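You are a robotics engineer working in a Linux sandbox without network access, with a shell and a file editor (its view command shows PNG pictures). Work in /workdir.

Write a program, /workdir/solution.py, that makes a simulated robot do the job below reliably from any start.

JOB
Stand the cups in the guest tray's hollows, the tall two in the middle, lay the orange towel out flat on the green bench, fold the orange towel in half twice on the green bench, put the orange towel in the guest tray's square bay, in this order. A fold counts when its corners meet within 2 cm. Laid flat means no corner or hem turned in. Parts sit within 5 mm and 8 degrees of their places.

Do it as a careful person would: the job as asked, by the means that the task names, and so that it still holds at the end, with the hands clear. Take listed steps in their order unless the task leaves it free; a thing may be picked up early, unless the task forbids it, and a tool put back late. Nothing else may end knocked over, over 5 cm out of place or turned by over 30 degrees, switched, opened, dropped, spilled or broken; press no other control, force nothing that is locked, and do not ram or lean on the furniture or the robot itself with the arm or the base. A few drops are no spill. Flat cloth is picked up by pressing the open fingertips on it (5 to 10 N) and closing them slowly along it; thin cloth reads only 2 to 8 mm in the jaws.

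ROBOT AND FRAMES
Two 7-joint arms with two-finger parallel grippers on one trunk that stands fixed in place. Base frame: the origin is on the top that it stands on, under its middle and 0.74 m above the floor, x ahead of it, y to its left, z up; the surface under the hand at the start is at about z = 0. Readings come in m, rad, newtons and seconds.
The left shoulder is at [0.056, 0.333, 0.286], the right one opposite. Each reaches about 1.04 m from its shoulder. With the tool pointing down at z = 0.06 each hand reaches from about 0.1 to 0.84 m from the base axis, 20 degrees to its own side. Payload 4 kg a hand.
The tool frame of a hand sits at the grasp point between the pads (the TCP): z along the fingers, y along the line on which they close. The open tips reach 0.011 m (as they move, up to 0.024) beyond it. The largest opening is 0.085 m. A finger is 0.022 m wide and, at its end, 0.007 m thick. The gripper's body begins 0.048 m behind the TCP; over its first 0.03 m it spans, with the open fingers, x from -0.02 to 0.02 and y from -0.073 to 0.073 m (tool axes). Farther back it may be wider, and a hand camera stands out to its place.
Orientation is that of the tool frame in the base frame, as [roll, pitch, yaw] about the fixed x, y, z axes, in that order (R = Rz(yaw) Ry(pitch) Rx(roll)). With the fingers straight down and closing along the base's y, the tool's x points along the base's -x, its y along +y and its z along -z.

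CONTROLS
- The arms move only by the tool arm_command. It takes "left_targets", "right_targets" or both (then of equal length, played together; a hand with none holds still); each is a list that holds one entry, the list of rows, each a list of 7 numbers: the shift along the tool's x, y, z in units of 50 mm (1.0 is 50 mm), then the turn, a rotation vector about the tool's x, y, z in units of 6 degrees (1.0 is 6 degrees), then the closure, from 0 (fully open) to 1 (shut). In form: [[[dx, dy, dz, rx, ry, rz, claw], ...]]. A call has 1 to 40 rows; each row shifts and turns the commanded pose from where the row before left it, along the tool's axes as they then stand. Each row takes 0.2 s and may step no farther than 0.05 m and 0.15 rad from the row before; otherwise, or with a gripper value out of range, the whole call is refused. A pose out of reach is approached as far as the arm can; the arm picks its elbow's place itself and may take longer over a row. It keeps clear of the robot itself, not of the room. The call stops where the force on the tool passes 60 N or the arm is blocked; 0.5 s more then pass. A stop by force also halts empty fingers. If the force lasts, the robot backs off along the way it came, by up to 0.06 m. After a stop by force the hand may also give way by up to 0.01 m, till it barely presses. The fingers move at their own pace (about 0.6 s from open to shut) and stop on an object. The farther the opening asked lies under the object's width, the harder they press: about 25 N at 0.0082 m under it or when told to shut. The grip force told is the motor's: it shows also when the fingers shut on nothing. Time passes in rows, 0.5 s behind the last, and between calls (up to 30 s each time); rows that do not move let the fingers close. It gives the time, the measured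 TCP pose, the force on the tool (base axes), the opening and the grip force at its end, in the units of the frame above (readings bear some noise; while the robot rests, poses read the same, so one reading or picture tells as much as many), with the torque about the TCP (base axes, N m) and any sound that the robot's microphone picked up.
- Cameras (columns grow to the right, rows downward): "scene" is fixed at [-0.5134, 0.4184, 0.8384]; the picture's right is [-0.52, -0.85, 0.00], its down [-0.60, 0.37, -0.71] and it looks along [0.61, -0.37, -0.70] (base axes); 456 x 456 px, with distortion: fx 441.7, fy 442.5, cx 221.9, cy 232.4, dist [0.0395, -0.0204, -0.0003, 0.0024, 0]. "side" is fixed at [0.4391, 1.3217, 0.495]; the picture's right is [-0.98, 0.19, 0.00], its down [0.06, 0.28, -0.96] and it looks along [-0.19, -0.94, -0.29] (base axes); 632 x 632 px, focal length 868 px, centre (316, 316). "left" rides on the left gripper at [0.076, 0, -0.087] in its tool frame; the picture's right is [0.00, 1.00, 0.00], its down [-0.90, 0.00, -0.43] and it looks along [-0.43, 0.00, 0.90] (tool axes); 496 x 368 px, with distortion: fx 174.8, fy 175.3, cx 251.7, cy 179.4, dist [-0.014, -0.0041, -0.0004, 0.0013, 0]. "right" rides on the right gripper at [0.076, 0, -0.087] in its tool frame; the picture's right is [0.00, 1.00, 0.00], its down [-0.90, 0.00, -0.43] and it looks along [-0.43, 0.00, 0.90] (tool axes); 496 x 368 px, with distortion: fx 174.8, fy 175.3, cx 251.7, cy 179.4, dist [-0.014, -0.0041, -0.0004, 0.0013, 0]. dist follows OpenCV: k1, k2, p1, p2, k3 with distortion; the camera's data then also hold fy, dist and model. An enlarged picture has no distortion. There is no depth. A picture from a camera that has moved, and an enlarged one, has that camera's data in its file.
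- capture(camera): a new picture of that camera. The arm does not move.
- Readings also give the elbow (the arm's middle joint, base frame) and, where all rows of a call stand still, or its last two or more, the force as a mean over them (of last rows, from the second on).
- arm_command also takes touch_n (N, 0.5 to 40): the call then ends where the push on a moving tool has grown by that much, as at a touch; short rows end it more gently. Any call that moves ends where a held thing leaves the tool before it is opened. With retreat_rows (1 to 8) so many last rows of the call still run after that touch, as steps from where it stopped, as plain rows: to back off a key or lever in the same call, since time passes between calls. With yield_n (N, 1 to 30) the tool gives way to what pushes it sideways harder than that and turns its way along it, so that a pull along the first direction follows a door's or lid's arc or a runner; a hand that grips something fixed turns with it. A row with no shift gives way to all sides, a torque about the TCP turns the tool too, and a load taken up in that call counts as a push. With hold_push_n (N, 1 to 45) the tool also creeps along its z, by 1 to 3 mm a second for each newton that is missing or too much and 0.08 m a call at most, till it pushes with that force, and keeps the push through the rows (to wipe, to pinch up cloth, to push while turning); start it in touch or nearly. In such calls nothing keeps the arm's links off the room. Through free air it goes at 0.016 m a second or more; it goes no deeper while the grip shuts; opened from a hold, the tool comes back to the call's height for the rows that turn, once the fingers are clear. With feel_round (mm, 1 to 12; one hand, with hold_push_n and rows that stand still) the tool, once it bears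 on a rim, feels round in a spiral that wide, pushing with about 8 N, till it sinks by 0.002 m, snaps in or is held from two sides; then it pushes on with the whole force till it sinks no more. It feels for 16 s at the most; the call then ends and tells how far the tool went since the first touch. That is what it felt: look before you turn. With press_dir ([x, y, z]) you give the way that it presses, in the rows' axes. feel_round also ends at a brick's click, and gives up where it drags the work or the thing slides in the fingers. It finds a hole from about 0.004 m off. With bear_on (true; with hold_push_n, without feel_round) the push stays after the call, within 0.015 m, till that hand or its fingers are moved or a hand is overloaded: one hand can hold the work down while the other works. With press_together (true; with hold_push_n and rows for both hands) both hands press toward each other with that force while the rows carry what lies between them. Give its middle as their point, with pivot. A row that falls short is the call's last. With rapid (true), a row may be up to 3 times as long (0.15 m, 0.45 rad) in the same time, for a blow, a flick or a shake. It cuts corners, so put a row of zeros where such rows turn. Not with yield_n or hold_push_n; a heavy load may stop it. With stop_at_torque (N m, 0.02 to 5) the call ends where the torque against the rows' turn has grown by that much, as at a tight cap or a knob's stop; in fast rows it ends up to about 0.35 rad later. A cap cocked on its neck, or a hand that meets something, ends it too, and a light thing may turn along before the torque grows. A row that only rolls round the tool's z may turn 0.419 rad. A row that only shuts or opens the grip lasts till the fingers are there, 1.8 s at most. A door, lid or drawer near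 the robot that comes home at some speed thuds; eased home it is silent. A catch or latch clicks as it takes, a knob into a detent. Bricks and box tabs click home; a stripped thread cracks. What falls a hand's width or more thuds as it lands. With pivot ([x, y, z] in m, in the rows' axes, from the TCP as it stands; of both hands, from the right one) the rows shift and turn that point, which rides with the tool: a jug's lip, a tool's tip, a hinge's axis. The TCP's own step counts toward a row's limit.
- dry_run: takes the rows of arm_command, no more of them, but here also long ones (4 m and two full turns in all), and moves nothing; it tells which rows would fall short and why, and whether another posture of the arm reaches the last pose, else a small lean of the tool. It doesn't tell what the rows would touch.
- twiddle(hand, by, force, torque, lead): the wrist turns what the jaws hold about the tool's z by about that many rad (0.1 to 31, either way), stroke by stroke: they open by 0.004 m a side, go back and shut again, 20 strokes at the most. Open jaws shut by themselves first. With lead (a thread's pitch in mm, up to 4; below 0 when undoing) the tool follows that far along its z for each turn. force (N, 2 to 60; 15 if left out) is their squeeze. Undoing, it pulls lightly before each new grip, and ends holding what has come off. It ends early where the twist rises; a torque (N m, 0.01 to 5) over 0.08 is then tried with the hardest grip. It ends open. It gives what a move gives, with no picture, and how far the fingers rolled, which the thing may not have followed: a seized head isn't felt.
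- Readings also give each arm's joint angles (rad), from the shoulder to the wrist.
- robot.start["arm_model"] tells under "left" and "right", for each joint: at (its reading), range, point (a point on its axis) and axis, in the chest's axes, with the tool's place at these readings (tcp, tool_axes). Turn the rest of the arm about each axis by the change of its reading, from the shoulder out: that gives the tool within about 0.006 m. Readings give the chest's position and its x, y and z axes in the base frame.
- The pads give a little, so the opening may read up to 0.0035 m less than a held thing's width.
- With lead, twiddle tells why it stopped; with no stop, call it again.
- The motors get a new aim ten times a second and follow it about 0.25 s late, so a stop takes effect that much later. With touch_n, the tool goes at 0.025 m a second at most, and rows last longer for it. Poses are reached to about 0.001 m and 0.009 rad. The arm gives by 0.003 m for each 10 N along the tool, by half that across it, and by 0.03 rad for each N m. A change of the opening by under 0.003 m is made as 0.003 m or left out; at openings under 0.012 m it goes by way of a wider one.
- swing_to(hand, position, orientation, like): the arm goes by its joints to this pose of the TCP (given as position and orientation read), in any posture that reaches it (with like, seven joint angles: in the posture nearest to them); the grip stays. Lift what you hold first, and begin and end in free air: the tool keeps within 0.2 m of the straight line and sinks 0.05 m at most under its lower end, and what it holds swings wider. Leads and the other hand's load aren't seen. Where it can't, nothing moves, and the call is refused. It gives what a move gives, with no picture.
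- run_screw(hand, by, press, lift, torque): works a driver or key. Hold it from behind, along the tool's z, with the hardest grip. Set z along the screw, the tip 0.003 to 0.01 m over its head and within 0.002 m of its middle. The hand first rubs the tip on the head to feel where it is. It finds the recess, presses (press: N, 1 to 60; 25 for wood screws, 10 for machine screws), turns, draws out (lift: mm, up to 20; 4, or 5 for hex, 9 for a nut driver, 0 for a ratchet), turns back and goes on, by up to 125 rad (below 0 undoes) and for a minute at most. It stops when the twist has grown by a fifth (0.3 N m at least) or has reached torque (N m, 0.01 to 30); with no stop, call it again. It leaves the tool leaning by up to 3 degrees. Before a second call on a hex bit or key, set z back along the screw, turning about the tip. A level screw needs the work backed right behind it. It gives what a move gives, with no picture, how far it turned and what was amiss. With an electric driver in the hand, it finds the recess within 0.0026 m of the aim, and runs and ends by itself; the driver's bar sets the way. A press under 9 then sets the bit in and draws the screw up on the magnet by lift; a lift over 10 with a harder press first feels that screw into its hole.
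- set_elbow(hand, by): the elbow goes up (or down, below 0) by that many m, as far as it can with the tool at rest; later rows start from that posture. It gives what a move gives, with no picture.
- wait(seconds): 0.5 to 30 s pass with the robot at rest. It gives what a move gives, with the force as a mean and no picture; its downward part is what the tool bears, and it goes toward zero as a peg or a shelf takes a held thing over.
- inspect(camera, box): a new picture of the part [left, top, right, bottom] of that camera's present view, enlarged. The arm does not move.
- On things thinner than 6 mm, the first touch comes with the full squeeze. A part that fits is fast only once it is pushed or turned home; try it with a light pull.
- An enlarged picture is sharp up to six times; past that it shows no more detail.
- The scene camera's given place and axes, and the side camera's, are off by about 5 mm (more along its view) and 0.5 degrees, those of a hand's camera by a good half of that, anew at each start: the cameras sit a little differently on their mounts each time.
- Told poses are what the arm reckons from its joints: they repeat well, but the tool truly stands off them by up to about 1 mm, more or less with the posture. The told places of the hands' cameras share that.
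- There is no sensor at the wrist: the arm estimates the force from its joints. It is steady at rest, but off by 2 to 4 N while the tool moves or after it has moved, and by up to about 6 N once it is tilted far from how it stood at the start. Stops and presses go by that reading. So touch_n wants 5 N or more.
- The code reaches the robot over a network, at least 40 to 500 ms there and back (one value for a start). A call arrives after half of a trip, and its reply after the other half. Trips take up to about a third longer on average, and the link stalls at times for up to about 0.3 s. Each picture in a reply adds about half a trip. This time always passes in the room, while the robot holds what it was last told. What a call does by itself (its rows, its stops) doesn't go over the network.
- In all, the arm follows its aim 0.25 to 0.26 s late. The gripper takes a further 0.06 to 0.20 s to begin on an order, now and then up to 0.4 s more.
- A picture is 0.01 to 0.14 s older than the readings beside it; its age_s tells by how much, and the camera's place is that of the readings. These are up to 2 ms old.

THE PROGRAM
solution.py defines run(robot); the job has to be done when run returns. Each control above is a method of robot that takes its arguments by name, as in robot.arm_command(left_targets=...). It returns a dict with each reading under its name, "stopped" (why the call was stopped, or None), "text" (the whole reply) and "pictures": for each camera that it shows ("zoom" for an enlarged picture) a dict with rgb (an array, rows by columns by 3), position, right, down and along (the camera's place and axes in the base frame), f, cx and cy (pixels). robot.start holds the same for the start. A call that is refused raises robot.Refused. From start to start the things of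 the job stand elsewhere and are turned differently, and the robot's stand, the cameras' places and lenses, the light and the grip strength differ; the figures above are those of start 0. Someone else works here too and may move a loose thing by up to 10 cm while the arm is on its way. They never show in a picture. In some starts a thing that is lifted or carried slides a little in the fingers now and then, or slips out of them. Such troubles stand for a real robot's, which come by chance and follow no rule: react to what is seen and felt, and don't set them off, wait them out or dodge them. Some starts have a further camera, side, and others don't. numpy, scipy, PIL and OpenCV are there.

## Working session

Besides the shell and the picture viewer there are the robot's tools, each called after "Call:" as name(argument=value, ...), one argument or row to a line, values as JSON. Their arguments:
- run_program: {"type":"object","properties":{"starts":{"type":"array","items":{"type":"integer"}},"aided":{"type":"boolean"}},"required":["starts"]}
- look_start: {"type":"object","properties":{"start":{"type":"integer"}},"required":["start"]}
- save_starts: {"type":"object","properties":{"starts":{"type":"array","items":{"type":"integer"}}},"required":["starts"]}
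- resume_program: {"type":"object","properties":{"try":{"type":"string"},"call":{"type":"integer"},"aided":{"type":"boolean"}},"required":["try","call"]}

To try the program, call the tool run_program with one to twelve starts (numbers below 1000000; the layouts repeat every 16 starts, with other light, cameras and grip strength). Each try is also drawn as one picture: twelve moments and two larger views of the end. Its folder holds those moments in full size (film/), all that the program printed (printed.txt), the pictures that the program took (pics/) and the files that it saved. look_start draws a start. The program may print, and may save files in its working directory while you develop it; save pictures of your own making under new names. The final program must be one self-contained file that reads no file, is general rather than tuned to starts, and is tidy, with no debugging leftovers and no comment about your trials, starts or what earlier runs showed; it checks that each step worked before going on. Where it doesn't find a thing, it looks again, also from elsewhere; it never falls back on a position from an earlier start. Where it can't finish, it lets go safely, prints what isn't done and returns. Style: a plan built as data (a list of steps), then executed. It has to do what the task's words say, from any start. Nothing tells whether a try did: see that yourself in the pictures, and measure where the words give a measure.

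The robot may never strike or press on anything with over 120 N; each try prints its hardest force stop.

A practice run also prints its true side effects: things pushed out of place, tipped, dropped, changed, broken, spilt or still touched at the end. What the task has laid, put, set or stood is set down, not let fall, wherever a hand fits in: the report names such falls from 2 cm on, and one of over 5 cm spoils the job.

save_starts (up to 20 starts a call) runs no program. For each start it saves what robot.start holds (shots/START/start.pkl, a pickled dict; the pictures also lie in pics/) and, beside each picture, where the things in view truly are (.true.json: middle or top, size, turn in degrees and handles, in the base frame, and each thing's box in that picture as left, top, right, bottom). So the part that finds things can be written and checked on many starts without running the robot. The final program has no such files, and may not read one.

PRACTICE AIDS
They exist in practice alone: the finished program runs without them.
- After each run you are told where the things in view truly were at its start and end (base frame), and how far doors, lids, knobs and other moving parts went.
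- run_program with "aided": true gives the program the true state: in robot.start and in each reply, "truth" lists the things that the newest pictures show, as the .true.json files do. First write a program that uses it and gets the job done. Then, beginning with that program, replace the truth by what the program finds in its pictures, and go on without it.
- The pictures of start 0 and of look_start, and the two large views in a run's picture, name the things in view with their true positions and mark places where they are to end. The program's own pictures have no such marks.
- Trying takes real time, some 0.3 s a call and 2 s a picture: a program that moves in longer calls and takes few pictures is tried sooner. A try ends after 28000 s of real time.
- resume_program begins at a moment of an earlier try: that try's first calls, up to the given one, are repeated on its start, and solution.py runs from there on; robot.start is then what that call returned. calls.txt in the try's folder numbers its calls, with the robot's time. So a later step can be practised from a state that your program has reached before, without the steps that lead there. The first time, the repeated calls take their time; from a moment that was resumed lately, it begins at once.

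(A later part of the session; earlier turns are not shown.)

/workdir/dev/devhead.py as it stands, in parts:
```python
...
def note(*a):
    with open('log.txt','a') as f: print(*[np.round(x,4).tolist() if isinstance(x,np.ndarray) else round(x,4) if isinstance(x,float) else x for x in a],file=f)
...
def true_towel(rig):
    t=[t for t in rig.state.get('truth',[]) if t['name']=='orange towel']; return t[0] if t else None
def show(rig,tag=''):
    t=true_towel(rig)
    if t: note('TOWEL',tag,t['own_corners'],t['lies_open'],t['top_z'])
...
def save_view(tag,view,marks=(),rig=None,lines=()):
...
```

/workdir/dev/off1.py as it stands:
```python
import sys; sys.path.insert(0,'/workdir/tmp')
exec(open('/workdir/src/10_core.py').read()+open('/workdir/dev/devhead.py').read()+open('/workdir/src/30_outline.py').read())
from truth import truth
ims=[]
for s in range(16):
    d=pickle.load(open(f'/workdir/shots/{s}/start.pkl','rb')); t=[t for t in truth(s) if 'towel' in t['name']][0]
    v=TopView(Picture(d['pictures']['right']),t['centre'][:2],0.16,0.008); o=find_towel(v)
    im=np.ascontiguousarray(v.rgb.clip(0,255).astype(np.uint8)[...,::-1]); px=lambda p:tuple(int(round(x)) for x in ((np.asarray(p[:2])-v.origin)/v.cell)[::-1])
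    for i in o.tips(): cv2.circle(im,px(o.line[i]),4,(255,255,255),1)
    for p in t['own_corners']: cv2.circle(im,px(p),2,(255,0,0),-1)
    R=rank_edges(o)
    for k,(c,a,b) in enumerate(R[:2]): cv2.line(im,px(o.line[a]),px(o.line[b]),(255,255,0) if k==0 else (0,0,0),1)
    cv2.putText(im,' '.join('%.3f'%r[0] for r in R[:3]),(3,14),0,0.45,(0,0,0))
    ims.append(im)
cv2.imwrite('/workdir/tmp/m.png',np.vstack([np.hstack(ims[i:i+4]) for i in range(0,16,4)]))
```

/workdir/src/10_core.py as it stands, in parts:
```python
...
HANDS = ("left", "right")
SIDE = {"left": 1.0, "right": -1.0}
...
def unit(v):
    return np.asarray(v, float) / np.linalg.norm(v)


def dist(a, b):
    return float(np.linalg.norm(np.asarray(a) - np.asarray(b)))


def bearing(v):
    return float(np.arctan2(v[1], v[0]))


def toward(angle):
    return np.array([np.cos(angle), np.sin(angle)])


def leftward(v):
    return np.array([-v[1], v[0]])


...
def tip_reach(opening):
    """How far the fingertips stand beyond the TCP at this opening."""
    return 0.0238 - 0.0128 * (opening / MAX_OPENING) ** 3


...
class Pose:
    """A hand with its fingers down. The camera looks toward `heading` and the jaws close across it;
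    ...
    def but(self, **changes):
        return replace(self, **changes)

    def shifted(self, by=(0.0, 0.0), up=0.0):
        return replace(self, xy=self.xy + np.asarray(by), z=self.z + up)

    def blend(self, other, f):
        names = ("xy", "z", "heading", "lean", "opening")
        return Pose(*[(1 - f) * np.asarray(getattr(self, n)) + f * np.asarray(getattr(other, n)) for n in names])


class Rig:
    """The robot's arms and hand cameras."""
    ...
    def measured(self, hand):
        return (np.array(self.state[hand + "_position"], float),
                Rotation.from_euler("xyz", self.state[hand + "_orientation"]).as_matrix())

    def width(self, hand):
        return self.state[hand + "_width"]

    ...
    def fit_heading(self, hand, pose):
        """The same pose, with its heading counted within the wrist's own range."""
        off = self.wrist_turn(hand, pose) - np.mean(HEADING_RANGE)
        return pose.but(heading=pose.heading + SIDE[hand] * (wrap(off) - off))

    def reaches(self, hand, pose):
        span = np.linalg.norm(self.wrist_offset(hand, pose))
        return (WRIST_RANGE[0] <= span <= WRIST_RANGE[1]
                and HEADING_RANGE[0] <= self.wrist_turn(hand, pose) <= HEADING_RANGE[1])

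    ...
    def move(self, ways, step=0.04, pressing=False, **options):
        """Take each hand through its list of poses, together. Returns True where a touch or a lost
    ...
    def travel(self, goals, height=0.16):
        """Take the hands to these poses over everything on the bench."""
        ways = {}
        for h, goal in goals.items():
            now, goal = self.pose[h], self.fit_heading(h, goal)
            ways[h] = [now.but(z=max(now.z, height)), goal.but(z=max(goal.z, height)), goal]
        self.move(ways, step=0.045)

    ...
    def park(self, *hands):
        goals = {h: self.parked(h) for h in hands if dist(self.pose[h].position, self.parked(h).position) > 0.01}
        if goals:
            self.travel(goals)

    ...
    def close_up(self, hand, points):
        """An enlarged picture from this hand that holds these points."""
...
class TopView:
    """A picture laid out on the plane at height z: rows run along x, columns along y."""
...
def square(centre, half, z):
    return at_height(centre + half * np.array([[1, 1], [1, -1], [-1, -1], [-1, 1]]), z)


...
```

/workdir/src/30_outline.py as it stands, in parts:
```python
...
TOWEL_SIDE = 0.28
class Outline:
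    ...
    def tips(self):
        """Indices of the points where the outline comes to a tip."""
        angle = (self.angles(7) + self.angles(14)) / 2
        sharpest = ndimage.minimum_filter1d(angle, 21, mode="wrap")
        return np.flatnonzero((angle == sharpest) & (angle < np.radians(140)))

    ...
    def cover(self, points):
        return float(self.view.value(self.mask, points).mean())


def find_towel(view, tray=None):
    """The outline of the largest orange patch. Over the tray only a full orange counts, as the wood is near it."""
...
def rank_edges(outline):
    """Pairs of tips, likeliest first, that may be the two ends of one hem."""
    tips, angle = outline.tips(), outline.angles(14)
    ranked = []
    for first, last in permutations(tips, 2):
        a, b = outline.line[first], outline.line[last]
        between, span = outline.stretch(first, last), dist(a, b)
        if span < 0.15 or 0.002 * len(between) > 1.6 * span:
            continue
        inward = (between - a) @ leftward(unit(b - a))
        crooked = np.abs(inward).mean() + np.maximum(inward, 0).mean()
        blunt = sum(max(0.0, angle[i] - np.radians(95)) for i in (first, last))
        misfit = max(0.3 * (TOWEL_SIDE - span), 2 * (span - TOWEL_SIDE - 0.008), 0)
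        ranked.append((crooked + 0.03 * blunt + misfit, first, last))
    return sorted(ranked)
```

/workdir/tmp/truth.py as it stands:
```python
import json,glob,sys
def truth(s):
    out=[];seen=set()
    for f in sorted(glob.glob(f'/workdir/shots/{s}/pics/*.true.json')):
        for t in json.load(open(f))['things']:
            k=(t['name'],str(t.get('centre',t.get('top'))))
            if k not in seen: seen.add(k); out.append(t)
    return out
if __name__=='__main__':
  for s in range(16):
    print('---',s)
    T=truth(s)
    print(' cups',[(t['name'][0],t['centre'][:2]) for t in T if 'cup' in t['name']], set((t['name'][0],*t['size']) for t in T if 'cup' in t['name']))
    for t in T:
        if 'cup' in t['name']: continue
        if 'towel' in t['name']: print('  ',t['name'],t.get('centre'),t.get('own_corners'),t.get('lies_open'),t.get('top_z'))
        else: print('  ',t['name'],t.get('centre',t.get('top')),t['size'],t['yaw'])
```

View /workdir/tmp/m.png

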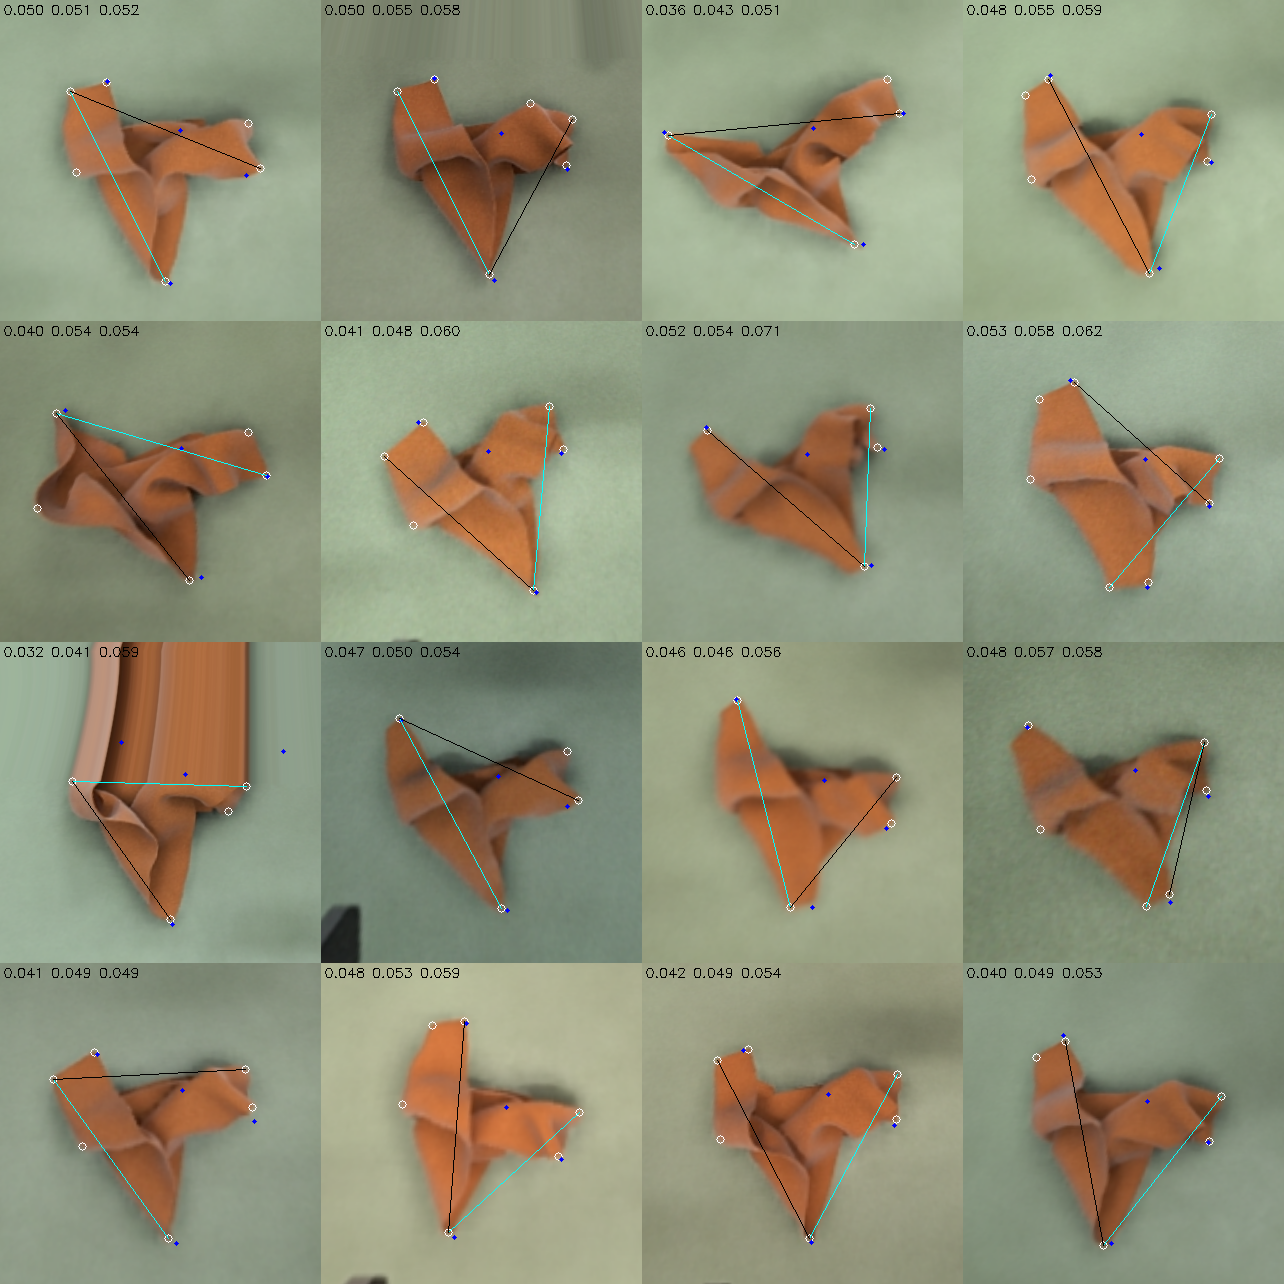

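```bash
cd /workdir; python3 - <<'E'
s=open('src/30_outline.py').read()
s=s.replace("crooked = np.abs(inward).mean() + np.maximum(inward, 0).mean()","crooked = 0.5 * np.abs(inward).mean() + 2.5 * np.maximum(inward, 0).mean()")
s=s.replace("misfit = max(0.3 * (TOWEL_SIDE - span)","misfit = max(0.4 * (TOWEL_SIDE - span)")
s+='''
def fit_quad(outline):
    """The four corners, counter-clockwise, where straight lines along the outline's four sides meet."""
    corners = cv2.boxPoints(cv2.minAreaRect((1000 * outline.line).astype(np.float32))).astype(float) / 1000
    if cv2.contourArea(corners.astype(np.float32), True) < 0:
        corners = corners[::-1]
    for band in (0.03, 0.012, 0.006):
        sides = []
        for a, b in zip(corners, np.roll(corners, -1, 0)):
            along = (outline.line - a) @ unit(b - a) / dist(a, b)
            near = outline.line[(along > 0.12) & (along < 0.88) & (np.abs((outline.line - a) @ leftward(unit(b - a))) < band)]
            if len(near) < 10:
                near = np.array([a, b])
            dx, dy, x, y = cv2.fitLine((1000 * near).astype(np.float32), cv2.DIST_L1, 0, 0.01, 0.001).ravel()
            sides.append([-dy, dx, (dx * y - dy * x) / 1000])
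        sides = np.array(sides, float)
        corners = np.array([np.linalg.lstsq(sides[[k - 1, k], :2], sides[[k - 1, k], 2], rcond=None)[0] for k in range(4)])
    return corners

'''
open('src/30_outline.py','w').write(s)
E
python3 dev/off1.py; cp tmp/m.png tmp/rank.png
cat > dev/e6.py <<'E'
def upright(rig,h,pose):
    for lean in np.radians([0,3,6,9,12,15]):
        for s in (1,-1):
            p=rig.fit_heading(h,pose.but(lean=s*lean))
            if rig.reaches(h,p): return p
def survey(rig,c,half=0.22,tag='s'):
    rig.park('left')
    for _ in range(3):
        rig.travel({'right':Pose(np.array([min(c[0]+0.04,0.52),c[1]]),0.35)})
        v=TopView(rig.close_up('right',square(c,half,0)),c,half+0.03,0.003); o=find_towel(v)
        if o.whole: break
        c=o.centre
    show(rig,tag); save_view(tag,v,o.line[o.tips()],rig); return o
def pinch(rig,G,anchor):
    rig.travel({h:p.but(z=0.12) for h,p in G.items()},height=0.13)
    rig.move({h:[p.but(z=0.04),p.but(z=0.03),p.but(z=tip_reach(p.opening)-0.0015)] for h,p in G.items()},pressing=True)
    ways={}
    for h,p in G.items():
        z=rig.measured(h)[0][2]-0.0022; s=p.but(z=z); e=s.shifted(anchor[h]*p.opening/2,tip_reach(0)-tip_reach(p.opening)).but(opening=0.0)
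        ways[h]=[s.blend(e,f) for f in (0,0.2,0.4,0.6,0.8,1)]+[e.shifted(up=0.002),e.shifted(up=0.004),e.shifted(up=0.01),e.shifted(up=0.025)]
    rig.move(ways)
    held={h:rig.width(h)>0.0008 for h in G}; note('HELD',held,[rig.width(h) for h in G]); show(rig,'pinched'); return held
def release(rig,W,anchor,layers=1,push=0.001):
    ways={}
    for h,w in W.items():
        s=rig.pose[h].but(z=tip_reach(0)+0.001*layers-push); e=s.shifted(-anchor[h]*w/2,tip_reach(w)-tip_reach(0)).but(opening=w)
        ways[h]=[s.blend(e,f) for f in (0,0.25,0.5,0.75,1)]+[e.shifted(up=0.002),e.shifted(up=0.02),e.but(z=0.12)]
    rig.move(ways); show(rig,'released')
def spot(rig,h,o,i,n,w):
    tip=o.line[i]; best=None
    pad=np.array([[a,b] for a in (-.009,-.003,.003,.009) for b in (w/2+.001,w/2+.006)]); strip=np.array([[a,b] for a in (-.009,0,.009) for b in np.linspace(-w/2,w/2,7)])
    for turn in np.radians([0,-15,15,-30,30,-45,-60]):
        hd=n+SIDE[h]*turn; B=np.array([toward(hd),leftward(toward(hd))])
        for dx in np.arange(-.045,.046,.003):
            for dy in np.arange(-.045,.046,.003):
                c=tip+[dx,dy]; cost=np.hypot(dx,dy)+0.006*abs(turn)
                if best and cost>=best[0]: continue
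                if o.cover(c+strip@B)<0.85 or min(o.cover(c+pad@B),o.cover(c-pad@B))<0.45: continue
                p=upright(rig,h,Pose(c,0.024,hd,0,w))
                if p is None: continue
                cost+=0.05*abs(p.lean)
                if not best or cost<best[0]: best=(cost,p)
    return best and best[1]
def assign(a,b):
    return {'right':0,'left':1} if bearing(a)<bearing(b) else {'right':1,'left':0}
def anchors(G):
    return {h:(lambda y:y*np.sign(y@(G['left' if h=='right' else 'right'].xy-p.xy)))(leftward(toward(p.heading))) for h,p in G.items()}
def corner_grips(rig,a,b,inw,u,v,w):
    k=assign(a,b); P=[a,b]; e=unit(P[k['left']]-P[k['right']]); n=bearing(e)-np.pi/2
    return {h:upright(rig,h,Pose(P[k[h]]-SIDE[h]*e*u+inw*v,0.024,n,0,w)) for h in HANDS},n
def spread(rig,o,V,W):
    u,v,w=V
    for cost,i,j in rank_edges(o):
        a,b=o.line[i],o.line[j]; inw=leftward(unit(b-a))
        if cost<0.012: G,n=corner_grips(rig,a,b,inw,u,v,w)
        else:
            k=assign(a,b); I=[i,j]; n=bearing(o.line[I[k['left']]]-o.line[I[k['right']]])-np.pi/2
            G={h:spot(rig,h,o,I[k[h]],n,0.034) for h in HANDS}
        if all(G.values()): break
    note('EDGE',cost,a,b,n,G); save_view('plan',o.view,[p.xy for p in G.values()],rig,[(a,b)])
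    A=anchors(G); held=pinch(rig,G,A)
    if not all(held.values()):
        release(rig,{h:0.04 for h in G},A); return
    way=-np.sign(inw@toward(n))
    span=dist(rig.pose['left'].xy,rig.pose['right'].xy); x0=W[0]-way*0.15
    def pair(x,z,span): return {h:Pose(np.array([x,W[1]+SIDE[h]*span/2]),z,G[h].heading-n,0,0.0) for h in HANDS}
    up={h:rig.pose[h].but(z=0.2) for h in HANDS}; hang=pair(x0,0.33,max(span,0.19))
    rig.move({h:[up[h],hang[h]] for h in HANDS},step=0.035); show(rig,'hang')
    wide=pair(x0,0.33,0.33)
    t=rig.move({h:[wide[h]] for h in HANDS},step=0.003,touch_n=6)
    span=dist(rig.measured('left')[0],rig.measured('right')[0]); note('SPAN',t,span); show(rig,'taut')
    span-=0.002
    S=[pair(x0,0.30,span),pair(x0+way*0.05,0.235,span),pair(W[0]+way*0.12,0.04,span),pair(W[0]+way*0.13,0.03,span)]
    rig.move({h:[s[h] for s in S] for h in HANDS},step=0.025); show(rig,'laid')
    release(rig,{h:G[h].opening for h in G},anchors(rig.pose))
def arc(rig,ends,height,n=12,zend=0.032):
    ways={}
    for h,e in ends.items():
        s=rig.pose[h]; e=s.but(xy=e,z=zend,lean=0.0)
        ways[h]=[s.blend(e,(1-np.cos(t))/2).shifted(up=height*np.sin(t)) for t in np.linspace(0,np.pi,n+1)[1:]]
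    rig.move(ways,step=0.025)
def gaps(rig,tag):
    C=np.array(true_towel(rig)['own_corners']); note('GAPS',tag,[round(dist(C[i],C[j]),3) for i in range(4) for j in range(i)])
def run(robot):
    rig=Rig(robot); K=int(os.getcwd().split('start')[-1].split('/')[0]) if 'start' in os.getcwd() else int(rig.measured('left')[0][0]*1e4)
    V=[(0.020,0.010,0.030),(0.014,0.010,0.036),(0.026,0.012,0.036),(0.022,0.004,0.034)][K%4]; note('VAR',K,V,os.getcwd())
    tray=[t for t in robot.start['truth'] if t['name']=='guest tray'][0]['centre']
    W=np.array([0.43,min(0.0,tray[1]-0.33)])
    o=survey(rig,np.array(true_towel(rig)['centre'][:2]),0.16)
    for k in range(3):
        spread(rig,o,V,W); o=survey(rig,W); note('AREA',o.area,fit_quad(o))
        if k>=1 and o.area>0.073: break
    else: return
    Q=fit_quad(o); k=np.argmin([(Q[i]+Q[(i+1)%4])[0] for i in range(4)]); a,b,c,d=np.roll(Q,-k,0)
    inw=leftward(unit(b-a)); G,n=corner_grips(rig,a,b,inw,*V); A=anchors(G)
    if not all(pinch(rig,G,A).values()): return
    far={h:(d-a if dist(G[h].xy,a)<dist(G[h].xy,b) else c-b) for h in HANDS}
    arc(rig,{h:rig.pose[h].xy+far[h]-2*V[1]*inw for h in HANDS},0.08); show(rig,'folded')
    release(rig,{h:V[2] for h in HANDS},A,2); o=survey(rig,W+[0.07,0],0.18,'fold1'); gaps(rig,'1')
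    Q=fit_quad(o); k=np.argmin([(Q[i]+Q[(i+1)%4])[1] for i in range(4)]); a,b,c,d=np.roll(Q,-k,0); inw=leftward(unit(b-a))
    mode=(K//4)%3; note('MODE',mode)
    if mode==0: v=0.010; g=Pose((a+b)/2+v*inw,0.024,bearing(inw)-np.pi,0,0.04); A=0*inw; back=2*v
    if mode==1: v=0.010; g=Pose((a+b)/2+v*inw,0.024,bearing(inw)-np.pi/2,0,0.036); A=inw; back=0.028+0.008
    if mode==2: v=0.010; g=Pose((a+b)/2+v*inw,0.024,bearing(inw)-np.pi,0,0.06); A=0*inw; back=2*v
    if not pinch(rig,{'right':g},{'right':A})['right']: return
    arc(rig,{'right':rig.pose['right'].xy+(c+d-a-b)/2-back*inw},0.08,zend=0.034); show(rig,'folded2')
    release(rig,{'right':g.opening},{'right':-A},4); o=survey(rig,W+[0.07,0.07],0.13,'fold2'); gaps(rig,'2')
E
cat > dev/mk.sh <<'E'
#!/bin/bash
cd /workdir; cat src/10_core.py dev/devhead.py "$@" > solution.py; python3 -m py_compile solution.py && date
E
chmod +x dev/mk.sh; dev/mk.sh src/30_outline.py dev/e6.py
```

```text
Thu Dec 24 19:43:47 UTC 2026
```

Call:
run_program(
  starts=[0,1,2,3,4,5,6,7,8,9,10,11],
  aided=true,
)

```text
start 0: the program crashed; ended at 9 s after 4 calls; force stops 0; side effects: none; picture: runs/007_start0/film.png
truly, at the start (base frame, m): low tasting cup middle [0.213, 0.237, 0.014], turned -147.0 degrees; tall aroma cup middle [0.025, 0.18, 0.025], turned -79.0 degrees; tall aroma cup middle [0.1, 0.132, 0.025], turned 3.0 degrees; low tasting cup middle [0.183, 0.085, 0.014], turned -44.0 degrees; orange towel middle [0.408, -0.195, 0.019], its own corners [[0.423, -0.109, 0.002], [0.378, -0.175, 0.001], [0.329, -0.248, 0.001], [0.531, -0.185, 0.01]], 24% lying open; green bench top [0.345, -0.195, 0.0], turned -90.0 degrees; guest tray's square bay top [0.452, 0.23, 0.006], turned -90.0 degrees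; guest tray middle [0.42, 0.23, 0.009], turned -90.0 degrees; red tape gun middle [0.254, 0.552, 0.029], turned 5.0 degrees
truly, at the end (base frame, m): low tasting cup middle [0.213, 0.237, 0.014], turned -147.0 degrees; tall aroma cup middle [0.025, 0.18, 0.025], turned -79.0 degrees; tall aroma cup middle [0.1, 0.132, 0.025], turned 3.0 degrees; low tasting cup middle [0.183, 0.085, 0.014], turned -44.0 degrees; orange towel middle [0.408, -0.195, 0.019], its own corners [[0.423, -0.109, 0.002], [0.378, -0.175, 0.001], [0.329, -0.248, 0.001], [0.531, -0.185, 0.01]], 24% lying open; green bench top [0.345, -0.195, 0.0], turned -90.0 degrees; guest tray's square bay top [0.452, 0.23, 0.006], turned -90.0 degrees; folded teal t-shirt middle [0.34, -0.606, 0.01], turned -91.0 degrees; folded teal t-shirt middle [0.33, -0.61, 0.031], turned -89.0 degrees; guest tray middle [0.42, 0.23, 0.009], turned -90.0 degrees
Traceback (most recent call last):
  File "solution.py", line 542, in run
    spread(rig,o,V,W); o=survey(rig,W); note('AREA',o.area,fit_quad(o))
    ~~~~~~^^^^^^^^^^^
  File "solution.py", line 512, in spread
    A=anchors(G); held=pinch(rig,G,A)
                       ~~~~~^^^^^^^^^
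  File "solution.py", line 466, in pinch
    rig.travel({h:p.but(z=0.12) for h,p in G.items()},height=0.13)
    ~~~~~~~~~~^^^^^^^^^^^^^^^^^^^^^^^^^^^^^^^^^^^^^^^^^^^^^^^^^^^^
  File "solution.py", line 218, in travel
    self.move(ways, step=0.045)
    ~~~~~~~~~^^^^^^^^^^^^^^^^^^
  File "solution.py", line 190, in move
    raise Trouble("an arm did not get to its pose")
<run_path>.Trouble: an arm did not get to its pose

start 1: the program ran to its end; ended at 105 s after 38 calls; force stops 0; side effects: none; picture: runs/007_start1/film.png
truly, at the start (base frame, m): low tasting cup middle [0.133, 0.248, 0.014], turned -149.0 degrees; tall aroma cup middle [0.181, -0.034, 0.025], turned 55.0 degrees; tall aroma cup middle [0.242, 0.065, 0.025], turned -85.0 degrees; low tasting cup middle [0.092, 0.129, 0.014], turned 173.0 degrees; orange towel middle [0.336, -0.192, 0.019], its own corners [[0.345, -0.106, 0.002], [0.309, -0.172, 0.001], [0.254, -0.239, 0.002], [0.456, -0.179, 0.016]], 23% lying open; green bench top [0.345, -0.195, 0.0], turned -90.0 degrees; guest tray's square bay top [0.452, 0.23, 0.006], turned -90.0 degrees; guest tray middle [0.42, 0.23, 0.009], turned -90.0 degrees; red tape gun middle [0.254, 0.552, 0.029], turned 5.0 degrees
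truly, at the end (base frame, m): low tasting cup middle [0.133, 0.248, 0.014], turned -149.0 degrees; tall aroma cup middle [0.181, -0.034, 0.025], turned 55.0 degrees; tall aroma cup middle [0.242, 0.065, 0.025], turned -85.0 degrees; low tasting cup middle [0.092, 0.129, 0.014], turned 173.0 degrees; orange towel middle [0.523, -0.02, 0.011], its own corners [[0.548, 0.031, 0.005], [0.489, -0.031, 0.015], [0.583, -0.058, 0.002], [0.573, 0.036, 0.001]], 23% lying open; green bench top [0.345, -0.195, 0.0], turned -90.0 degrees; guest tray's square bay top [0.452, 0.23, 0.006], turned -90.0 degrees; guest tray middle [0.42, 0.23, 0.009], turned -90.0 degrees; red tape gun middle [0.254, 0.552, 0.029], turned 5.0 degrees

start 2: the program crashed; ended at 43 s after 17 calls; force stops 0; side effects: guest towel is still touched; picture: runs/007_start2/film.png
truly, at the start (base frame, m): low tasting cup middle [0.198, 0.125, 0.014], turned -149.0 degrees; tall aroma cup middle [0.091, 0.174, 0.025], turned 32.0 degrees; tall aroma cup middle [0.287, 0.072, 0.025], turned 93.0 degrees; low tasting cup middle [0.204, 0.282, 0.014], turned 76.0 degrees; orange towel middle [0.385, -0.156, 0.018], its own corners [[0.338, -0.055, 0.001], [0.353, -0.145, 0.001], [0.357, -0.294, 0.002], [0.469, -0.095, 0.021]], 23% lying open; green bench top [0.345, -0.195, 0.0], turned -90.0 degrees; guest tray's square bay top [0.452, 0.23, 0.006], turned -90.0 degrees; guest tray middle [0.42, 0.23, 0.009], turned -90.0 degrees; red tape gun middle [0.254, 0.552, 0.029], turned 5.0 degrees
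truly, at the end (base frame, m): low tasting cup middle [0.198, 0.125, 0.014], turned -149.0 degrees; tall aroma cup middle [0.091, 0.174, 0.025], turned 32.0 degrees; tall aroma cup middle [0.287, 0.072, 0.025], turned 93.0 degrees; low tasting cup middle [0.204, 0.282, 0.014], turned 76.0 degrees; orange towel middle [0.537, -0.104, 0.167], its own corners [[0.49, 0.007, 0.255], [0.509, -0.193, 0.259], [0.567, -0.239, 0.053], [0.51, 0.018, 0.045]], 19% lying open; green bench top [0.345, -0.195, 0.0], turned -90.0 degrees; guest tray's square bay top [0.452, 0.23, 0.006], turned -90.0 degrees; guest tray middle [0.42, 0.23, 0.009], turned -90.0 degrees
Traceback (most recent call last):
  File "solution.py", line 542, in run
    spread(rig,o,V,W); o=survey(rig,W); note('AREA',o.area,fit_quad(o))
    ~~~~~~^^^^^^^^^^^
  File "solution.py", line 519, in spread
    rig.move({h:[up[h],hang[h]] for h in HANDS},step=0.035); show(rig,'hang')
    ~~~~~~~~^^^^^^^^^^^^^^^^^^^^^^^^^^^^^^^^^^^^^^^^^^^^^^^
  File "solution.py", line 190, in move
    raise Trouble("an arm did not get to its pose")
<run_path>.Trouble: an arm did not get to its pose

start 3: the program crashed; ended at 15 s after 7 calls; force stops 0; side effects: guest towel is still touched; picture: runs/007_start3/film.png
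truly, at the start (base frame, m): low tasting cup middle [0.157, 0.306, 0.014], turned 104.0 degrees; tall aroma cup middle [0.23, 0.166, 0.025], turned 24.0 degrees; tall aroma cup middle [0.235, 0.059, 0.025], turned -28.0 degrees; low tasting cup middle [0.072, 0.091, 0.014], turned -93.0 degrees; orange towel middle [0.428, -0.257, 0.017], its own corners [[0.43, -0.169, 0.003], [0.402, -0.239, 0.001], [0.343, -0.33, 0.004], [0.536, -0.221, 0.013]], 25% lying open; green bench top [0.345, -0.195, 0.0], turned -90.0 degrees; guest tray's square bay top [0.452, 0.23, 0.006], turned -90.0 degrees; guest tray middle [0.42, 0.23, 0.009], turned -90.0 degrees; red tape gun middle [0.253, 0.552, 0.029], turned 5.0 degrees; leaflet middle [0.603, 0.775, 0.133], turned -90.0 degrees
truly, at the end (base frame, m): low tasting cup middle [0.157, 0.306, 0.014], turned 104.0 degrees; tall aroma cup middle [0.23, 0.166, 0.025], turned 24.0 degrees; tall aroma cup middle [0.235, 0.059, 0.025], turned -28.0 degrees; low tasting cup middle [0.072, 0.091, 0.014], turned -93.0 degrees; orange towel middle [0.429, -0.277, 0.079], its own corners [[0.433, -0.181, 0.002], [0.411, -0.284, 0.001], [0.374, -0.312, 0.174], [0.506, -0.244, 0.16]], 21% lying open; green bench top [0.345, -0.195, 0.0], turned -90.0 degrees; guest tray's square bay top [0.452, 0.23, 0.006], turned -90.0 degrees; folded teal t-shirt middle [0.33, -0.61, 0.031], turned -89.0 degrees; folded teal t-shirt middle [0.34, -0.606, 0.01], turned -91.0 degrees; teal t-shirt middle [0.629, -0.624, 0.032], its own corners (two of the hem, then the upper outer ends) [[0.611, -0.685, 0.007], [0.606, -0.625, 0.006], [0.609, -0.542, 0.006], [0.662, -0.693, 0.006]], the middle of its top edge [0.649, -0.57, 0.011], 22% lying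 open; bamboo basket middle [0.62, -0.63, 0.03], turned -90.0 degrees
Traceback (most recent call last):
  File "solution.py", line 542, in run
    spread(rig,o,V,W); o=survey(rig,W); note('AREA',o.area,fit_quad(o))
    ~~~~~~^^^^^^^^^^^
  File "solution.py", line 519, in spread
    rig.move({h:[up[h],hang[h]] for h in HANDS},step=0.035); show(rig,'hang')
    ~~~~~~~~^^^^^^^^^^^^^^^^^^^^^^^^^^^^^^^^^^^^^^^^^^^^^^^
  File "solution.py", line 190, in move
    raise Trouble("an arm did not get to its pose")
<run_path>.Trouble: an arm did not get to its pose

start 4: the program ran to its end; ended at 81 s after 33 calls; force stops 0; side effects: none; picture: runs/007_start4/film.png
truly, at the start (base frame, m): low tasting cup middle [0.155, 0.342, 0.014], turned 88.0 degrees; tall aroma cup middle [0.181, 0.006, 0.025], turned 109.0 degrees; tall aroma cup middle [0.198, 0.269, 0.025], turned -162.0 degrees; low tasting cup middle [0.084, 0.056, 0.014], turned 172.0 degrees; orange towel middle [0.407, -0.25, 0.018], its own corners [[0.402, -0.143, 0.001], [0.374, -0.229, 0.001], [0.336, -0.345, 0.019], [0.503, -0.209, 0.019]], 24% lying open; green bench top [0.345, -0.195, 0.0], turned -90.0 degrees; guest tray's square bay top [0.452, 0.23, 0.006], turned -90.0 degrees; guest tray middle [0.42, 0.23, 0.009], turned -90.0 degrees; red tape gun middle [0.253, 0.552, 0.029], turned 5.0 degrees
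truly, at the end (base frame, m): low tasting cup middle [0.155, 0.342, 0.014], turned 88.0 degrees; tall aroma cup middle [0.181, 0.006, 0.025], turned 109.0 degrees; tall aroma cup middle [0.198, 0.269, 0.025], turned -162.0 degrees; low tasting cup middle [0.084, 0.056, 0.014], turned 172.0 degrees; orange towel middle [0.45, -0.099, 0.003], its own corners [[0.314, 0.039, 0.001], [0.324, -0.234, 0.001], [0.576, -0.235, 0.009], [0.572, 0.02, 0.001]], 90% lying open; green bench top [0.345, -0.195, 0.0], turned -90.0 degrees; guest tray's square bay top [0.452, 0.23, 0.006], turned -90.0 degrees; guest tray middle [0.42, 0.23, 0.009], turned -90.0 degrees; red tape gun middle [0.253, 0.552, 0.029], turned 5.0 degrees

start 5: the program ran to its end; ended at 96 s after 38 calls; force stops 0; side effects: none; picture: runs/007_start5/film.png
truly, at the start (base frame, m): low tasting cup middle [0.167, 0.231, 0.014], turned -67.0 degrees; tall aroma cup middle [0.241, 0.295, 0.025], turned -156.0 degrees; tall aroma cup middle [0.087, 0.063, 0.025], turned 104.0 degrees; low tasting cup middle [0.18, 0.015, 0.014], turned -177.0 degrees; orange towel middle [0.436, -0.2, 0.017], its own corners [[0.408, -0.12, 0.002], [0.406, -0.193, 0.001], [0.377, -0.263, 0.002], [0.547, -0.145, 0.017]], 24% lying open; green bench top [0.345, -0.195, 0.0], turned -90.0 degrees; guest tray's square bay top [0.452, 0.23, 0.006], turned -90.0 degrees; guest tray middle [0.42, 0.23, 0.009], turned -90.0 degrees; red tape gun middle [0.253, 0.552, 0.029], turned 5.0 degrees
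truly, at the end (base frame, m): low tasting cup middle [0.167, 0.231, 0.014], turned -67.0 degrees; tall aroma cup middle [0.241, 0.295, 0.025], turned -156.0 degrees; tall aroma cup middle [0.087, 0.063, 0.025], turned 104.0 degrees; low tasting cup middle [0.18, 0.015, 0.014], turned -177.0 degrees; orange towel middle [0.525, -0.032, 0.011], its own corners [[0.536, -0.003, 0.004], [0.535, 0.032, 0.004], [0.553, 0.026, 0.033], [0.556, 0.02, 0.001]], 21% lying open; green bench top [0.345, -0.195, 0.0], turned -90.0 degrees; guest tray's square bay top [0.452, 0.23, 0.006], turned -90.0 degrees; guest tray middle [0.42, 0.23, 0.009], turned -90.0 degrees; red tape gun middle [0.253, 0.552, 0.029], turned 5.0 degrees

start 6: the program ran to its end; ended at 88 s after 38 calls; force stops 0; side effects: none; picture: runs/007_start6/film.png
truly, at the start (base frame, m): low tasting cup middle [0.107, -0.014, 0.014], turned 161.0 degrees; tall aroma cup middle [0.186, 0.227, 0.025], turned 178.0 degrees; tall aroma cup middle [0.198, 0.129, 0.025], turned 159.0 degrees; low tasting cup middle [0.073, 0.232, 0.014], turned -43.0 degrees; orange towel middle [0.369, -0.172, 0.018], its own corners [[0.337, -0.09, 0.007], [0.342, -0.167, 0.001], [0.315, -0.268, 0.002], [0.453, -0.103, 0.011]], 24% lying open; green bench top [0.295, -0.195, 0.0], turned -90.0 degrees; guest tray's square bay top [0.402, 0.23, 0.006], turned -90.0 degrees; guest tray middle [0.37, 0.23, 0.009], turned -90.0 degrees
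truly, at the end (base frame, m): low tasting cup middle [0.107, -0.014, 0.014], turned 161.0 degrees; tall aroma cup middle [0.186, 0.227, 0.025], turned 178.0 degrees; tall aroma cup middle [0.198, 0.129, 0.025], turned 159.0 degrees; low tasting cup middle [0.073, 0.232, 0.014], turned -43.0 degrees; orange towel middle [0.532, -0.04, 0.009], its own corners [[0.536, 0.013, 0.004], [0.538, 0.046, 0.002], [0.575, -0.074, 0.007], [0.557, 0.021, 0.001]], 24% lying open; green bench top [0.295, -0.195, 0.0], turned -90.0 degrees; guest tray's square bay top [0.402, 0.23, 0.006], turned -90.0 degrees; guest tray middle [0.37, 0.23, 0.009], turned -90.0 degrees; red tape gun middle [0.204, 0.552, 0.029], turned 5.0 degrees

start 7: the program crashed; ended at 8 s after 4 calls; force stops 0; side effects: none; picture: runs/007_start7/film.png
truly, at the start (base frame, m): low tasting cup middle [0.118, 0.148, 0.014], turned 64.0 degrees; tall aroma cup middle [0.139, 0.065, 0.025], turned -74.0 degrees; tall aroma cup middle [0.193, 0.358, 0.025], turned 88.0 degrees; low tasting cup middle [0.233, 0.195, 0.014], turned 130.0 degrees; orange towel middle [0.408, -0.29, 0.015], its own corners [[0.433, -0.204, 0.003], [0.386, -0.268, 0.001], [0.307, -0.343, 0.002], [0.514, -0.266, 0.001]], 25% lying open; green bench top [0.345, -0.195, 0.0], turned -90.0 degrees; guest tray's square bay top [0.452, 0.23, 0.006], turned -90.0 degrees; guest tray middle [0.42, 0.23, 0.009], turned -90.0 degrees; red tape gun middle [0.253, 0.552, 0.029], turned 5.0 degrees
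truly, at the end (base frame, m): low tasting cup middle [0.118, 0.148, 0.014], turned 64.0 degrees; tall aroma cup middle [0.139, 0.065, 0.025], turned -74.0 degrees; tall aroma cup middle [0.193, 0.358, 0.025], turned 88.0 degrees; low tasting cup middle [0.233, 0.195, 0.014], turned 130.0 degrees; orange towel middle [0.408, -0.29, 0.015], its own corners [[0.433, -0.204, 0.003], [0.386, -0.268, 0.001], [0.307, -0.343, 0.002], [0.514, -0.266, 0.001]], 25% lying open; green bench top [0.345, -0.195, 0.0], turned -90.0 degrees; guest tray's square bay top [0.452, 0.23, 0.006], turned -90.0 degrees; folded teal t-shirt middle [0.33, -0.61, 0.031], turned -89.0 degrees; folded teal t-shirt middle [0.34, -0.606, 0.01], turned -91.0 degrees; teal t-shirt middle [0.629, -0.624, 0.032], its own corners (two of the hem, then the upper outer ends) [[0.611, -0.685, 0.007], [0.606, -0.625, 0.006], [0.609, -0.542, 0.006], [0.662, -0.693, 0.006]], the middle of its top edge [0.649, -0.57, 0.011], 22% lying open; bamboo basket middle [0.62, -0.63, 0.03], turned -90.0 degrees
Traceback (most recent call last):
  File "solution.py", line 542, in run
    spread(rig,o,V,W); o=survey(rig,W); note('AREA',o.area,fit_quad(o))
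    ~~~~~~^^^^^^^^^^^
  File "solution.py", line 512, in spread
    A=anchors(G); held=pinch(rig,G,A)
                       ~~~~~^^^^^^^^^
  File "solution.py", line 466, in pinch
    rig.travel({h:p.but(z=0.12) for h,p in G.items()},height=0.13)
    ~~~~~~~~~~^^^^^^^^^^^^^^^^^^^^^^^^^^^^^^^^^^^^^^^^^^^^^^^^^^^^
  File "solution.py", line 218, in travel
    self.move(ways, step=0.045)
    ~~~~~~~~~^^^^^^^^^^^^^^^^^^
  File "solution.py", line 190, in move
    raise Trouble("an arm did not get to its pose")
<run_path>.Trouble: an arm did not get to its pose

start 8: the program ran to its end; ended at 114 s after 45 calls; force stops 0; side effects: none; picture: runs/007_start8/film.png
truly, at the start (base frame, m): low tasting cup middle [0.143, 0.087, 0.014], turned -16.0 degrees; tall aroma cup middle [0.12, 0.219, 0.025], turned -80.0 degrees; tall aroma cup middle [0.179, -0.005, 0.025], turned 155.0 degrees; low tasting cup middle [0.161, 0.307, 0.014], turned 129.0 degrees; orange towel middle [0.356, -0.185, 0.018], its own corners [[0.305, -0.062, 0.001], [0.328, -0.16, 0.001], [0.296, -0.224, 0.001], [0.478, -0.173, 0.006]], 25% lying open; green bench top [0.345, -0.195, 0.0], turned -90.0 degrees; guest tray's square bay top [0.452, 0.23, 0.006], turned -90.0 degrees; guest tray middle [0.42, 0.23, 0.009], turned -90.0 degrees; red tape gun middle [0.254, 0.552, 0.029], turned 5.0 degrees
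truly, at the end (base frame, m): low tasting cup middle [0.143, 0.087, 0.014], turned -16.0 degrees; tall aroma cup middle [0.12, 0.219, 0.025], turned -80.0 degrees; tall aroma cup middle [0.179, -0.005, 0.025], turned 155.0 degrees; low tasting cup middle [0.161, 0.307, 0.014], turned 129.0 degrees; orange towel middle [0.527, -0.001, 0.009], its own corners [[0.55, 0.018, 0.004], [0.489, 0.0, 0.025], [0.524, 0.007, 0.025], [0.564, 0.017, 0.001]], 20% lying open; green bench top [0.345, -0.195, 0.0], turned -90.0 degrees; guest tray's square bay top [0.452, 0.23, 0.006], turned -90.0 degrees; guest tray middle [0.42, 0.23, 0.009], turned -90.0 degrees; red tape gun middle [0.254, 0.552, 0.029], turned 5.0 degrees

start 9: the program ran to its end; ended at 97 s after 38 calls; force stops 0; side effects: none; picture: runs/007_start9/film.png
truly, at the start (base frame, m): low tasting cup middle [0.191, 0.261, 0.014], turned -74.0 degrees; tall aroma cup middle [0.0, 0.462, 0.025], turned 96.0 degrees; tall aroma cup middle [0.106, 0.231, 0.025], turned -10.0 degrees; low tasting cup middle [0.168, 0.39, 0.014], turned 50.0 degrees; orange towel middle [0.414, -0.021, 0.017], its own corners [[0.418, 0.065, 0.002], [0.388, -0.004, 0.001], [0.332, -0.101, 0.004], [0.522, 0.005, 0.018]], 23% lying open; green bench top [0.295, -0.045, 0.0], turned -90.0 degrees; guest tray's square bay top [0.402, 0.38, 0.006], turned -90.0 degrees; red tape gun middle [0.204, 0.702, 0.029], turned 5.0 degrees; guest tray middle [0.37, 0.38, 0.009], turned -90.0 degrees; leaflet middle [0.554, 0.925, 0.133], turned -90.0 degrees
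truly, at the end (base frame, m): low tasting cup middle [0.191, 0.261, 0.014], turned -74.0 degrees; tall aroma cup middle [0.0, 0.462, 0.025], turned 96.0 degrees; tall aroma cup middle [0.106, 0.231, 0.025], turned -10.0 degrees; low tasting cup middle [0.168, 0.39, 0.014], turned 50.0 degrees; orange towel middle [0.51, 0.099, 0.01], its own corners [[0.533, 0.111, 0.004], [0.51, 0.148, 0.029], [0.542, 0.124, 0.012], [0.548, 0.127, 0.001]], 20% lying open; green bench top [0.295, -0.045, 0.0], turned -90.0 degrees; guest tray's square bay top [0.402, 0.38, 0.006], turned -90.0 degrees; guest tray middle [0.37, 0.38, 0.009], turned -90.0 degrees

start 10: the program ran to its end; ended at 112 s after 45 calls; force stops 0; side effects: none; picture: runs/007_start10/film.png
truly, at the start (base frame, m): low tasting cup middle [0.24, 0.305, 0.014], turned 94.0 degrees; tall aroma cup middle [0.233, 0.245, 0.025], turned -179.0 degrees; tall aroma cup middle [0.215, 0.121, 0.025], turned -152.0 degrees; low tasting cup middle [0.048, 0.151, 0.014], turned 37.0 degrees; orange towel middle [0.375, -0.149, 0.015], its own corners [[0.401, -0.065, 0.002], [0.353, -0.127, 0.001], [0.272, -0.215, 0.001], [0.48, -0.139, 0.002]], 24% lying open; green bench top [0.345, -0.195, 0.0], turned -90.0 degrees; guest tray's square bay top [0.452, 0.23, 0.006], turned -90.0 degrees; guest tray middle [0.42, 0.23, 0.009], turned -90.0 degrees
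truly, at the end (base frame, m): low tasting cup middle [0.24, 0.305, 0.014], turned 94.0 degrees; tall aroma cup middle [0.233, 0.245, 0.025], turned -179.0 degrees; tall aroma cup middle [0.215, 0.121, 0.025], turned -152.0 degrees; low tasting cup middle [0.048, 0.151, 0.014], turned 37.0 degrees; orange towel middle [0.51, 0.006, 0.01], its own corners [[0.556, 0.019, 0.002], [0.522, 0.019, 0.025], [0.531, 0.011, 0.01], [0.557, 0.013, 0.001]], 21% lying open; green bench top [0.345, -0.195, 0.0], turned -90.0 degrees; guest tray's square bay top [0.452, 0.23, 0.006], turned -90.0 degrees; guest tray middle [0.42, 0.23, 0.009], turned -90.0 degrees; red tape gun middle [0.254, 0.552, 0.029], turned 5.0 degrees

start 11: the program ran to its end; ended at 72 s after 29 calls; force stops 0; side effects: none; picture: runs/007_start11/film.png
truly, at the start (base frame, m): low tasting cup middle [0.223, 0.268, 0.014], turned 44.0 degrees; tall aroma cup middle [0.183, 0.14, 0.025], turned 34.0 degrees; tall aroma cup middle [0.124, 0.246, 0.025], turned -144.0 degrees; low tasting cup middle [0.176, 0.352, 0.014], turned 161.0 degrees; orange towel middle [0.395, -0.206, 0.016], its own corners [[0.389, -0.121, 0.002], [0.363, -0.194, 0.001], [0.32, -0.302, 0.004], [0.495, -0.159, 0.002]], 25% lying open; green bench top [0.345, -0.145, 0.0], turned -90.0 degrees; guest tray's square bay top [0.452, 0.28, 0.006], turned -90.0 degrees; guest tray middle [0.42, 0.28, 0.009], turned -90.0 degrees; red tape gun middle [0.254, 0.602, 0.029], turned 5.0 degrees
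truly, at the end (base frame, m): low tasting cup middle [0.223, 0.268, 0.014], turned 44.0 degrees; tall aroma cup middle [0.183, 0.14, 0.025], turned 34.0 degrees; tall aroma cup middle [0.124, 0.246, 0.025], turned -144.0 degrees; low tasting cup middle [0.176, 0.352, 0.014], turned 161.0 degrees; orange towel middle [0.489, -0.038, 0.005], its own corners [[0.379, 0.101, 0.001], [0.36, -0.161, 0.001], [0.554, -0.161, 0.005], [0.553, 0.085, 0.004]], 73% lying open; green bench top [0.345, -0.145, 0.0], turned -90.0 degrees; guest tray's square bay top [0.452, 0.28, 0.006], turned -90.0 degrees; guest tray middle [0.42, 0.28, 0.009], turned -90.0 degrees; red tape gun middle [0.254, 0.602, 0.029], turned 5.0 degrees
```

```bash
cd /workdir; for s in 0 1 2 3 4 5 6 7 8 9 10 11; do echo "== $s"; grep -E "^(VAR|HELD|SPAN|GAPS|MODE|TOWEL s)" runs/007_start$s/log.txt | sed -E 's/\[\[.*\]\]//; s/.left.: //; s/.right.: //' | tr '\n' ';' | cut -c1-520; echo; done
```

```text
== 0
VAR 0 (0.02, 0.01, 0.03) /workdir/runs/007_start0;TOWEL s  0.24 0.061;

== 1
VAR 1 (0.014, 0.01, 0.036) /workdir/runs/007_start1;TOWEL s  0.23 0.065;HELD {True, True} [0.0037, 0.003];SPAN True 0.199;TOWEL s  0.77 0.022;HELD {True, True} [0.0022, 0.0022];SPAN True 0.2275;TOWEL s  1.0 0.014;HELD {True, True} [0.0022, 0.0022];GAPS 1 [0.232, 0.257, 0.034, 0.027, 0.255, 0.279];MODE 0;HELD {True} [0.0022];GAPS 2 [0.086, 0.096, 0.099, 0.026, 0.108, 0.095];

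== 2
VAR 2 (0.026, 0.012, 0.036) /workdir/runs/007_start2;TOWEL s  0.23 0.066;HELD {True, True} [0.0076, 0.002];SPAN True 0.2019;TOWEL s  0.86 0.029;HELD {True, True} [0.002, 0.0024];

== 3
VAR 3 (0.022, 0.004, 0.034) /workdir/runs/007_start3;TOWEL s  0.25 0.052;HELD {True, True} [0.0024, 0.0024];

== 4
VAR 4 (0.02, 0.01, 0.03) /workdir/runs/007_start4;TOWEL s  0.24 0.07;HELD {True, True} [0.0016, 0.0024];SPAN True 0.2069;TOWEL s  0.84 0.03;HELD {True, True} [0.0016, 0.0019];SPAN True 0.2254;TOWEL s  0.97 0.015;HELD {True, True} [0.0019, 0.0016];SPAN True 0.2345;TOWEL s  0.9 0.019;

== 5
VAR 5 (0.014, 0.01, 0.036) /workdir/runs/007_start5;TOWEL s  0.24 0.058;HELD {True, True} [0.0036, 0.0027];SPAN True 0.2052;TOWEL s  0.74 0.021;HELD {True, True} [0.0023, 0.0023];SPAN True 0.2136;TOWEL s  0.98 0.011;HELD {True, True} [0.0023, 0.0023];GAPS 1 [0.238, 0.259, 0.036, 0.028, 0.259, 0.277];MODE 1;HELD {True} [0.0032];GAPS 2 [0.035, 0.044, 0.035, 0.031, 0.024, 0.033];

== 6
VAR 6 (0.026, 0.012, 0.036) /workdir/runs/007_start6;TOWEL s  0.24 0.063;HELD {True, True} [0.0104, 0.002];SPAN True 0.2247;TOWEL s  0.8 0.016;HELD {True, True} [0.0024, 0.0024];SPAN True 0.1983;TOWEL s  0.98 0.009;HELD {True, True} [0.0024, 0.0024];GAPS 1 [0.26, 0.266, 0.034, 0.024, 0.274, 0.278];MODE 1;HELD {True} [0.0024];GAPS 2 [0.033, 0.095, 0.126, 0.023, 0.031, 0.097];

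== 7
VAR 7 (0.022, 0.004, 0.034) /workdir/runs/007_start7;TOWEL s  0.25 0.058;

== 8
VAR 8 (0.02, 0.01, 0.03) /workdir/runs/007_start8;TOWEL s  0.25 0.067;HELD {True, True} [0.0031, 0.0035];SPAN True 0.2084;TOWEL s  0.82 0.019;HELD {False, True} [0.0, 0.0023];TOWEL s  0.84 0.019;HELD {True, True} [0.0023, 0.0023];SPAN True 0.2043;TOWEL s  0.97 0.017;HELD {True, True} [0.0023, 0.0016];GAPS 1 [0.254, 0.269, 0.018, 0.018, 0.263, 0.278];MODE 2;HELD {True} [0.0043];GAPS 2 [0.067, 0.035, 0.036, 0.014, 0.081, 0.048];

== 9
VAR 9 (0.014, 0.01, 0.036) /workdir/runs/007_start9;TOWEL s  0.23 0.051;HELD {True, True} [0.0023, 0.0023];SPAN True 0.219;TOWEL s  0.82 0.017;HELD {True, True} [0.0023, 0.0023];SPAN True 0.2269;TOWEL s  0.99 0.018;HELD {True, True} [0.0023, 0.0023];GAPS 1 [0.243, 0.26, 0.028, 0.025, 0.262, 0.278];MODE 2;HELD {True} [0.0063];GAPS 2 [0.05, 0.018, 0.043, 0.022, 0.052, 0.013];

== 10
VAR 10 (0.026, 0.012, 0.036) /workdir/runs/007_start10;TOWEL s  0.24 0.05;HELD {True, False} [0.0032, 0.0];TOWEL s  0.26 0.051;HELD {True, True} [0.0035, 0.0027];SPAN True 0.2053;TOWEL s  0.73 0.027;HELD {True, True} [0.0025, 0.0025];SPAN True 0.199;TOWEL s  0.97 0.017;HELD {True, True} [0.0025, 0.0025];GAPS 1 [0.266, 0.273, 0.023, 0.016, 0.273, 0.278];MODE 2;HELD {True} [0.0065];GAPS 2 [0.041, 0.027, 0.019, 0.006, 0.043, 0.028];

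== 11
VAR 11 (0.022, 0.004, 0.034) /workdir/runs/007_start11;TOWEL s  0.25 0.055;HELD {True, False} [0.0036, 0.0];TOWEL s  0.25 0.055;HELD {True, True} [0.0029, 0.0023];SPAN True 0.2029;TOWEL s  0.73 0.022;HELD {False, True} [0.0004, 0.002];TOWEL s  0.73 0.022;
```

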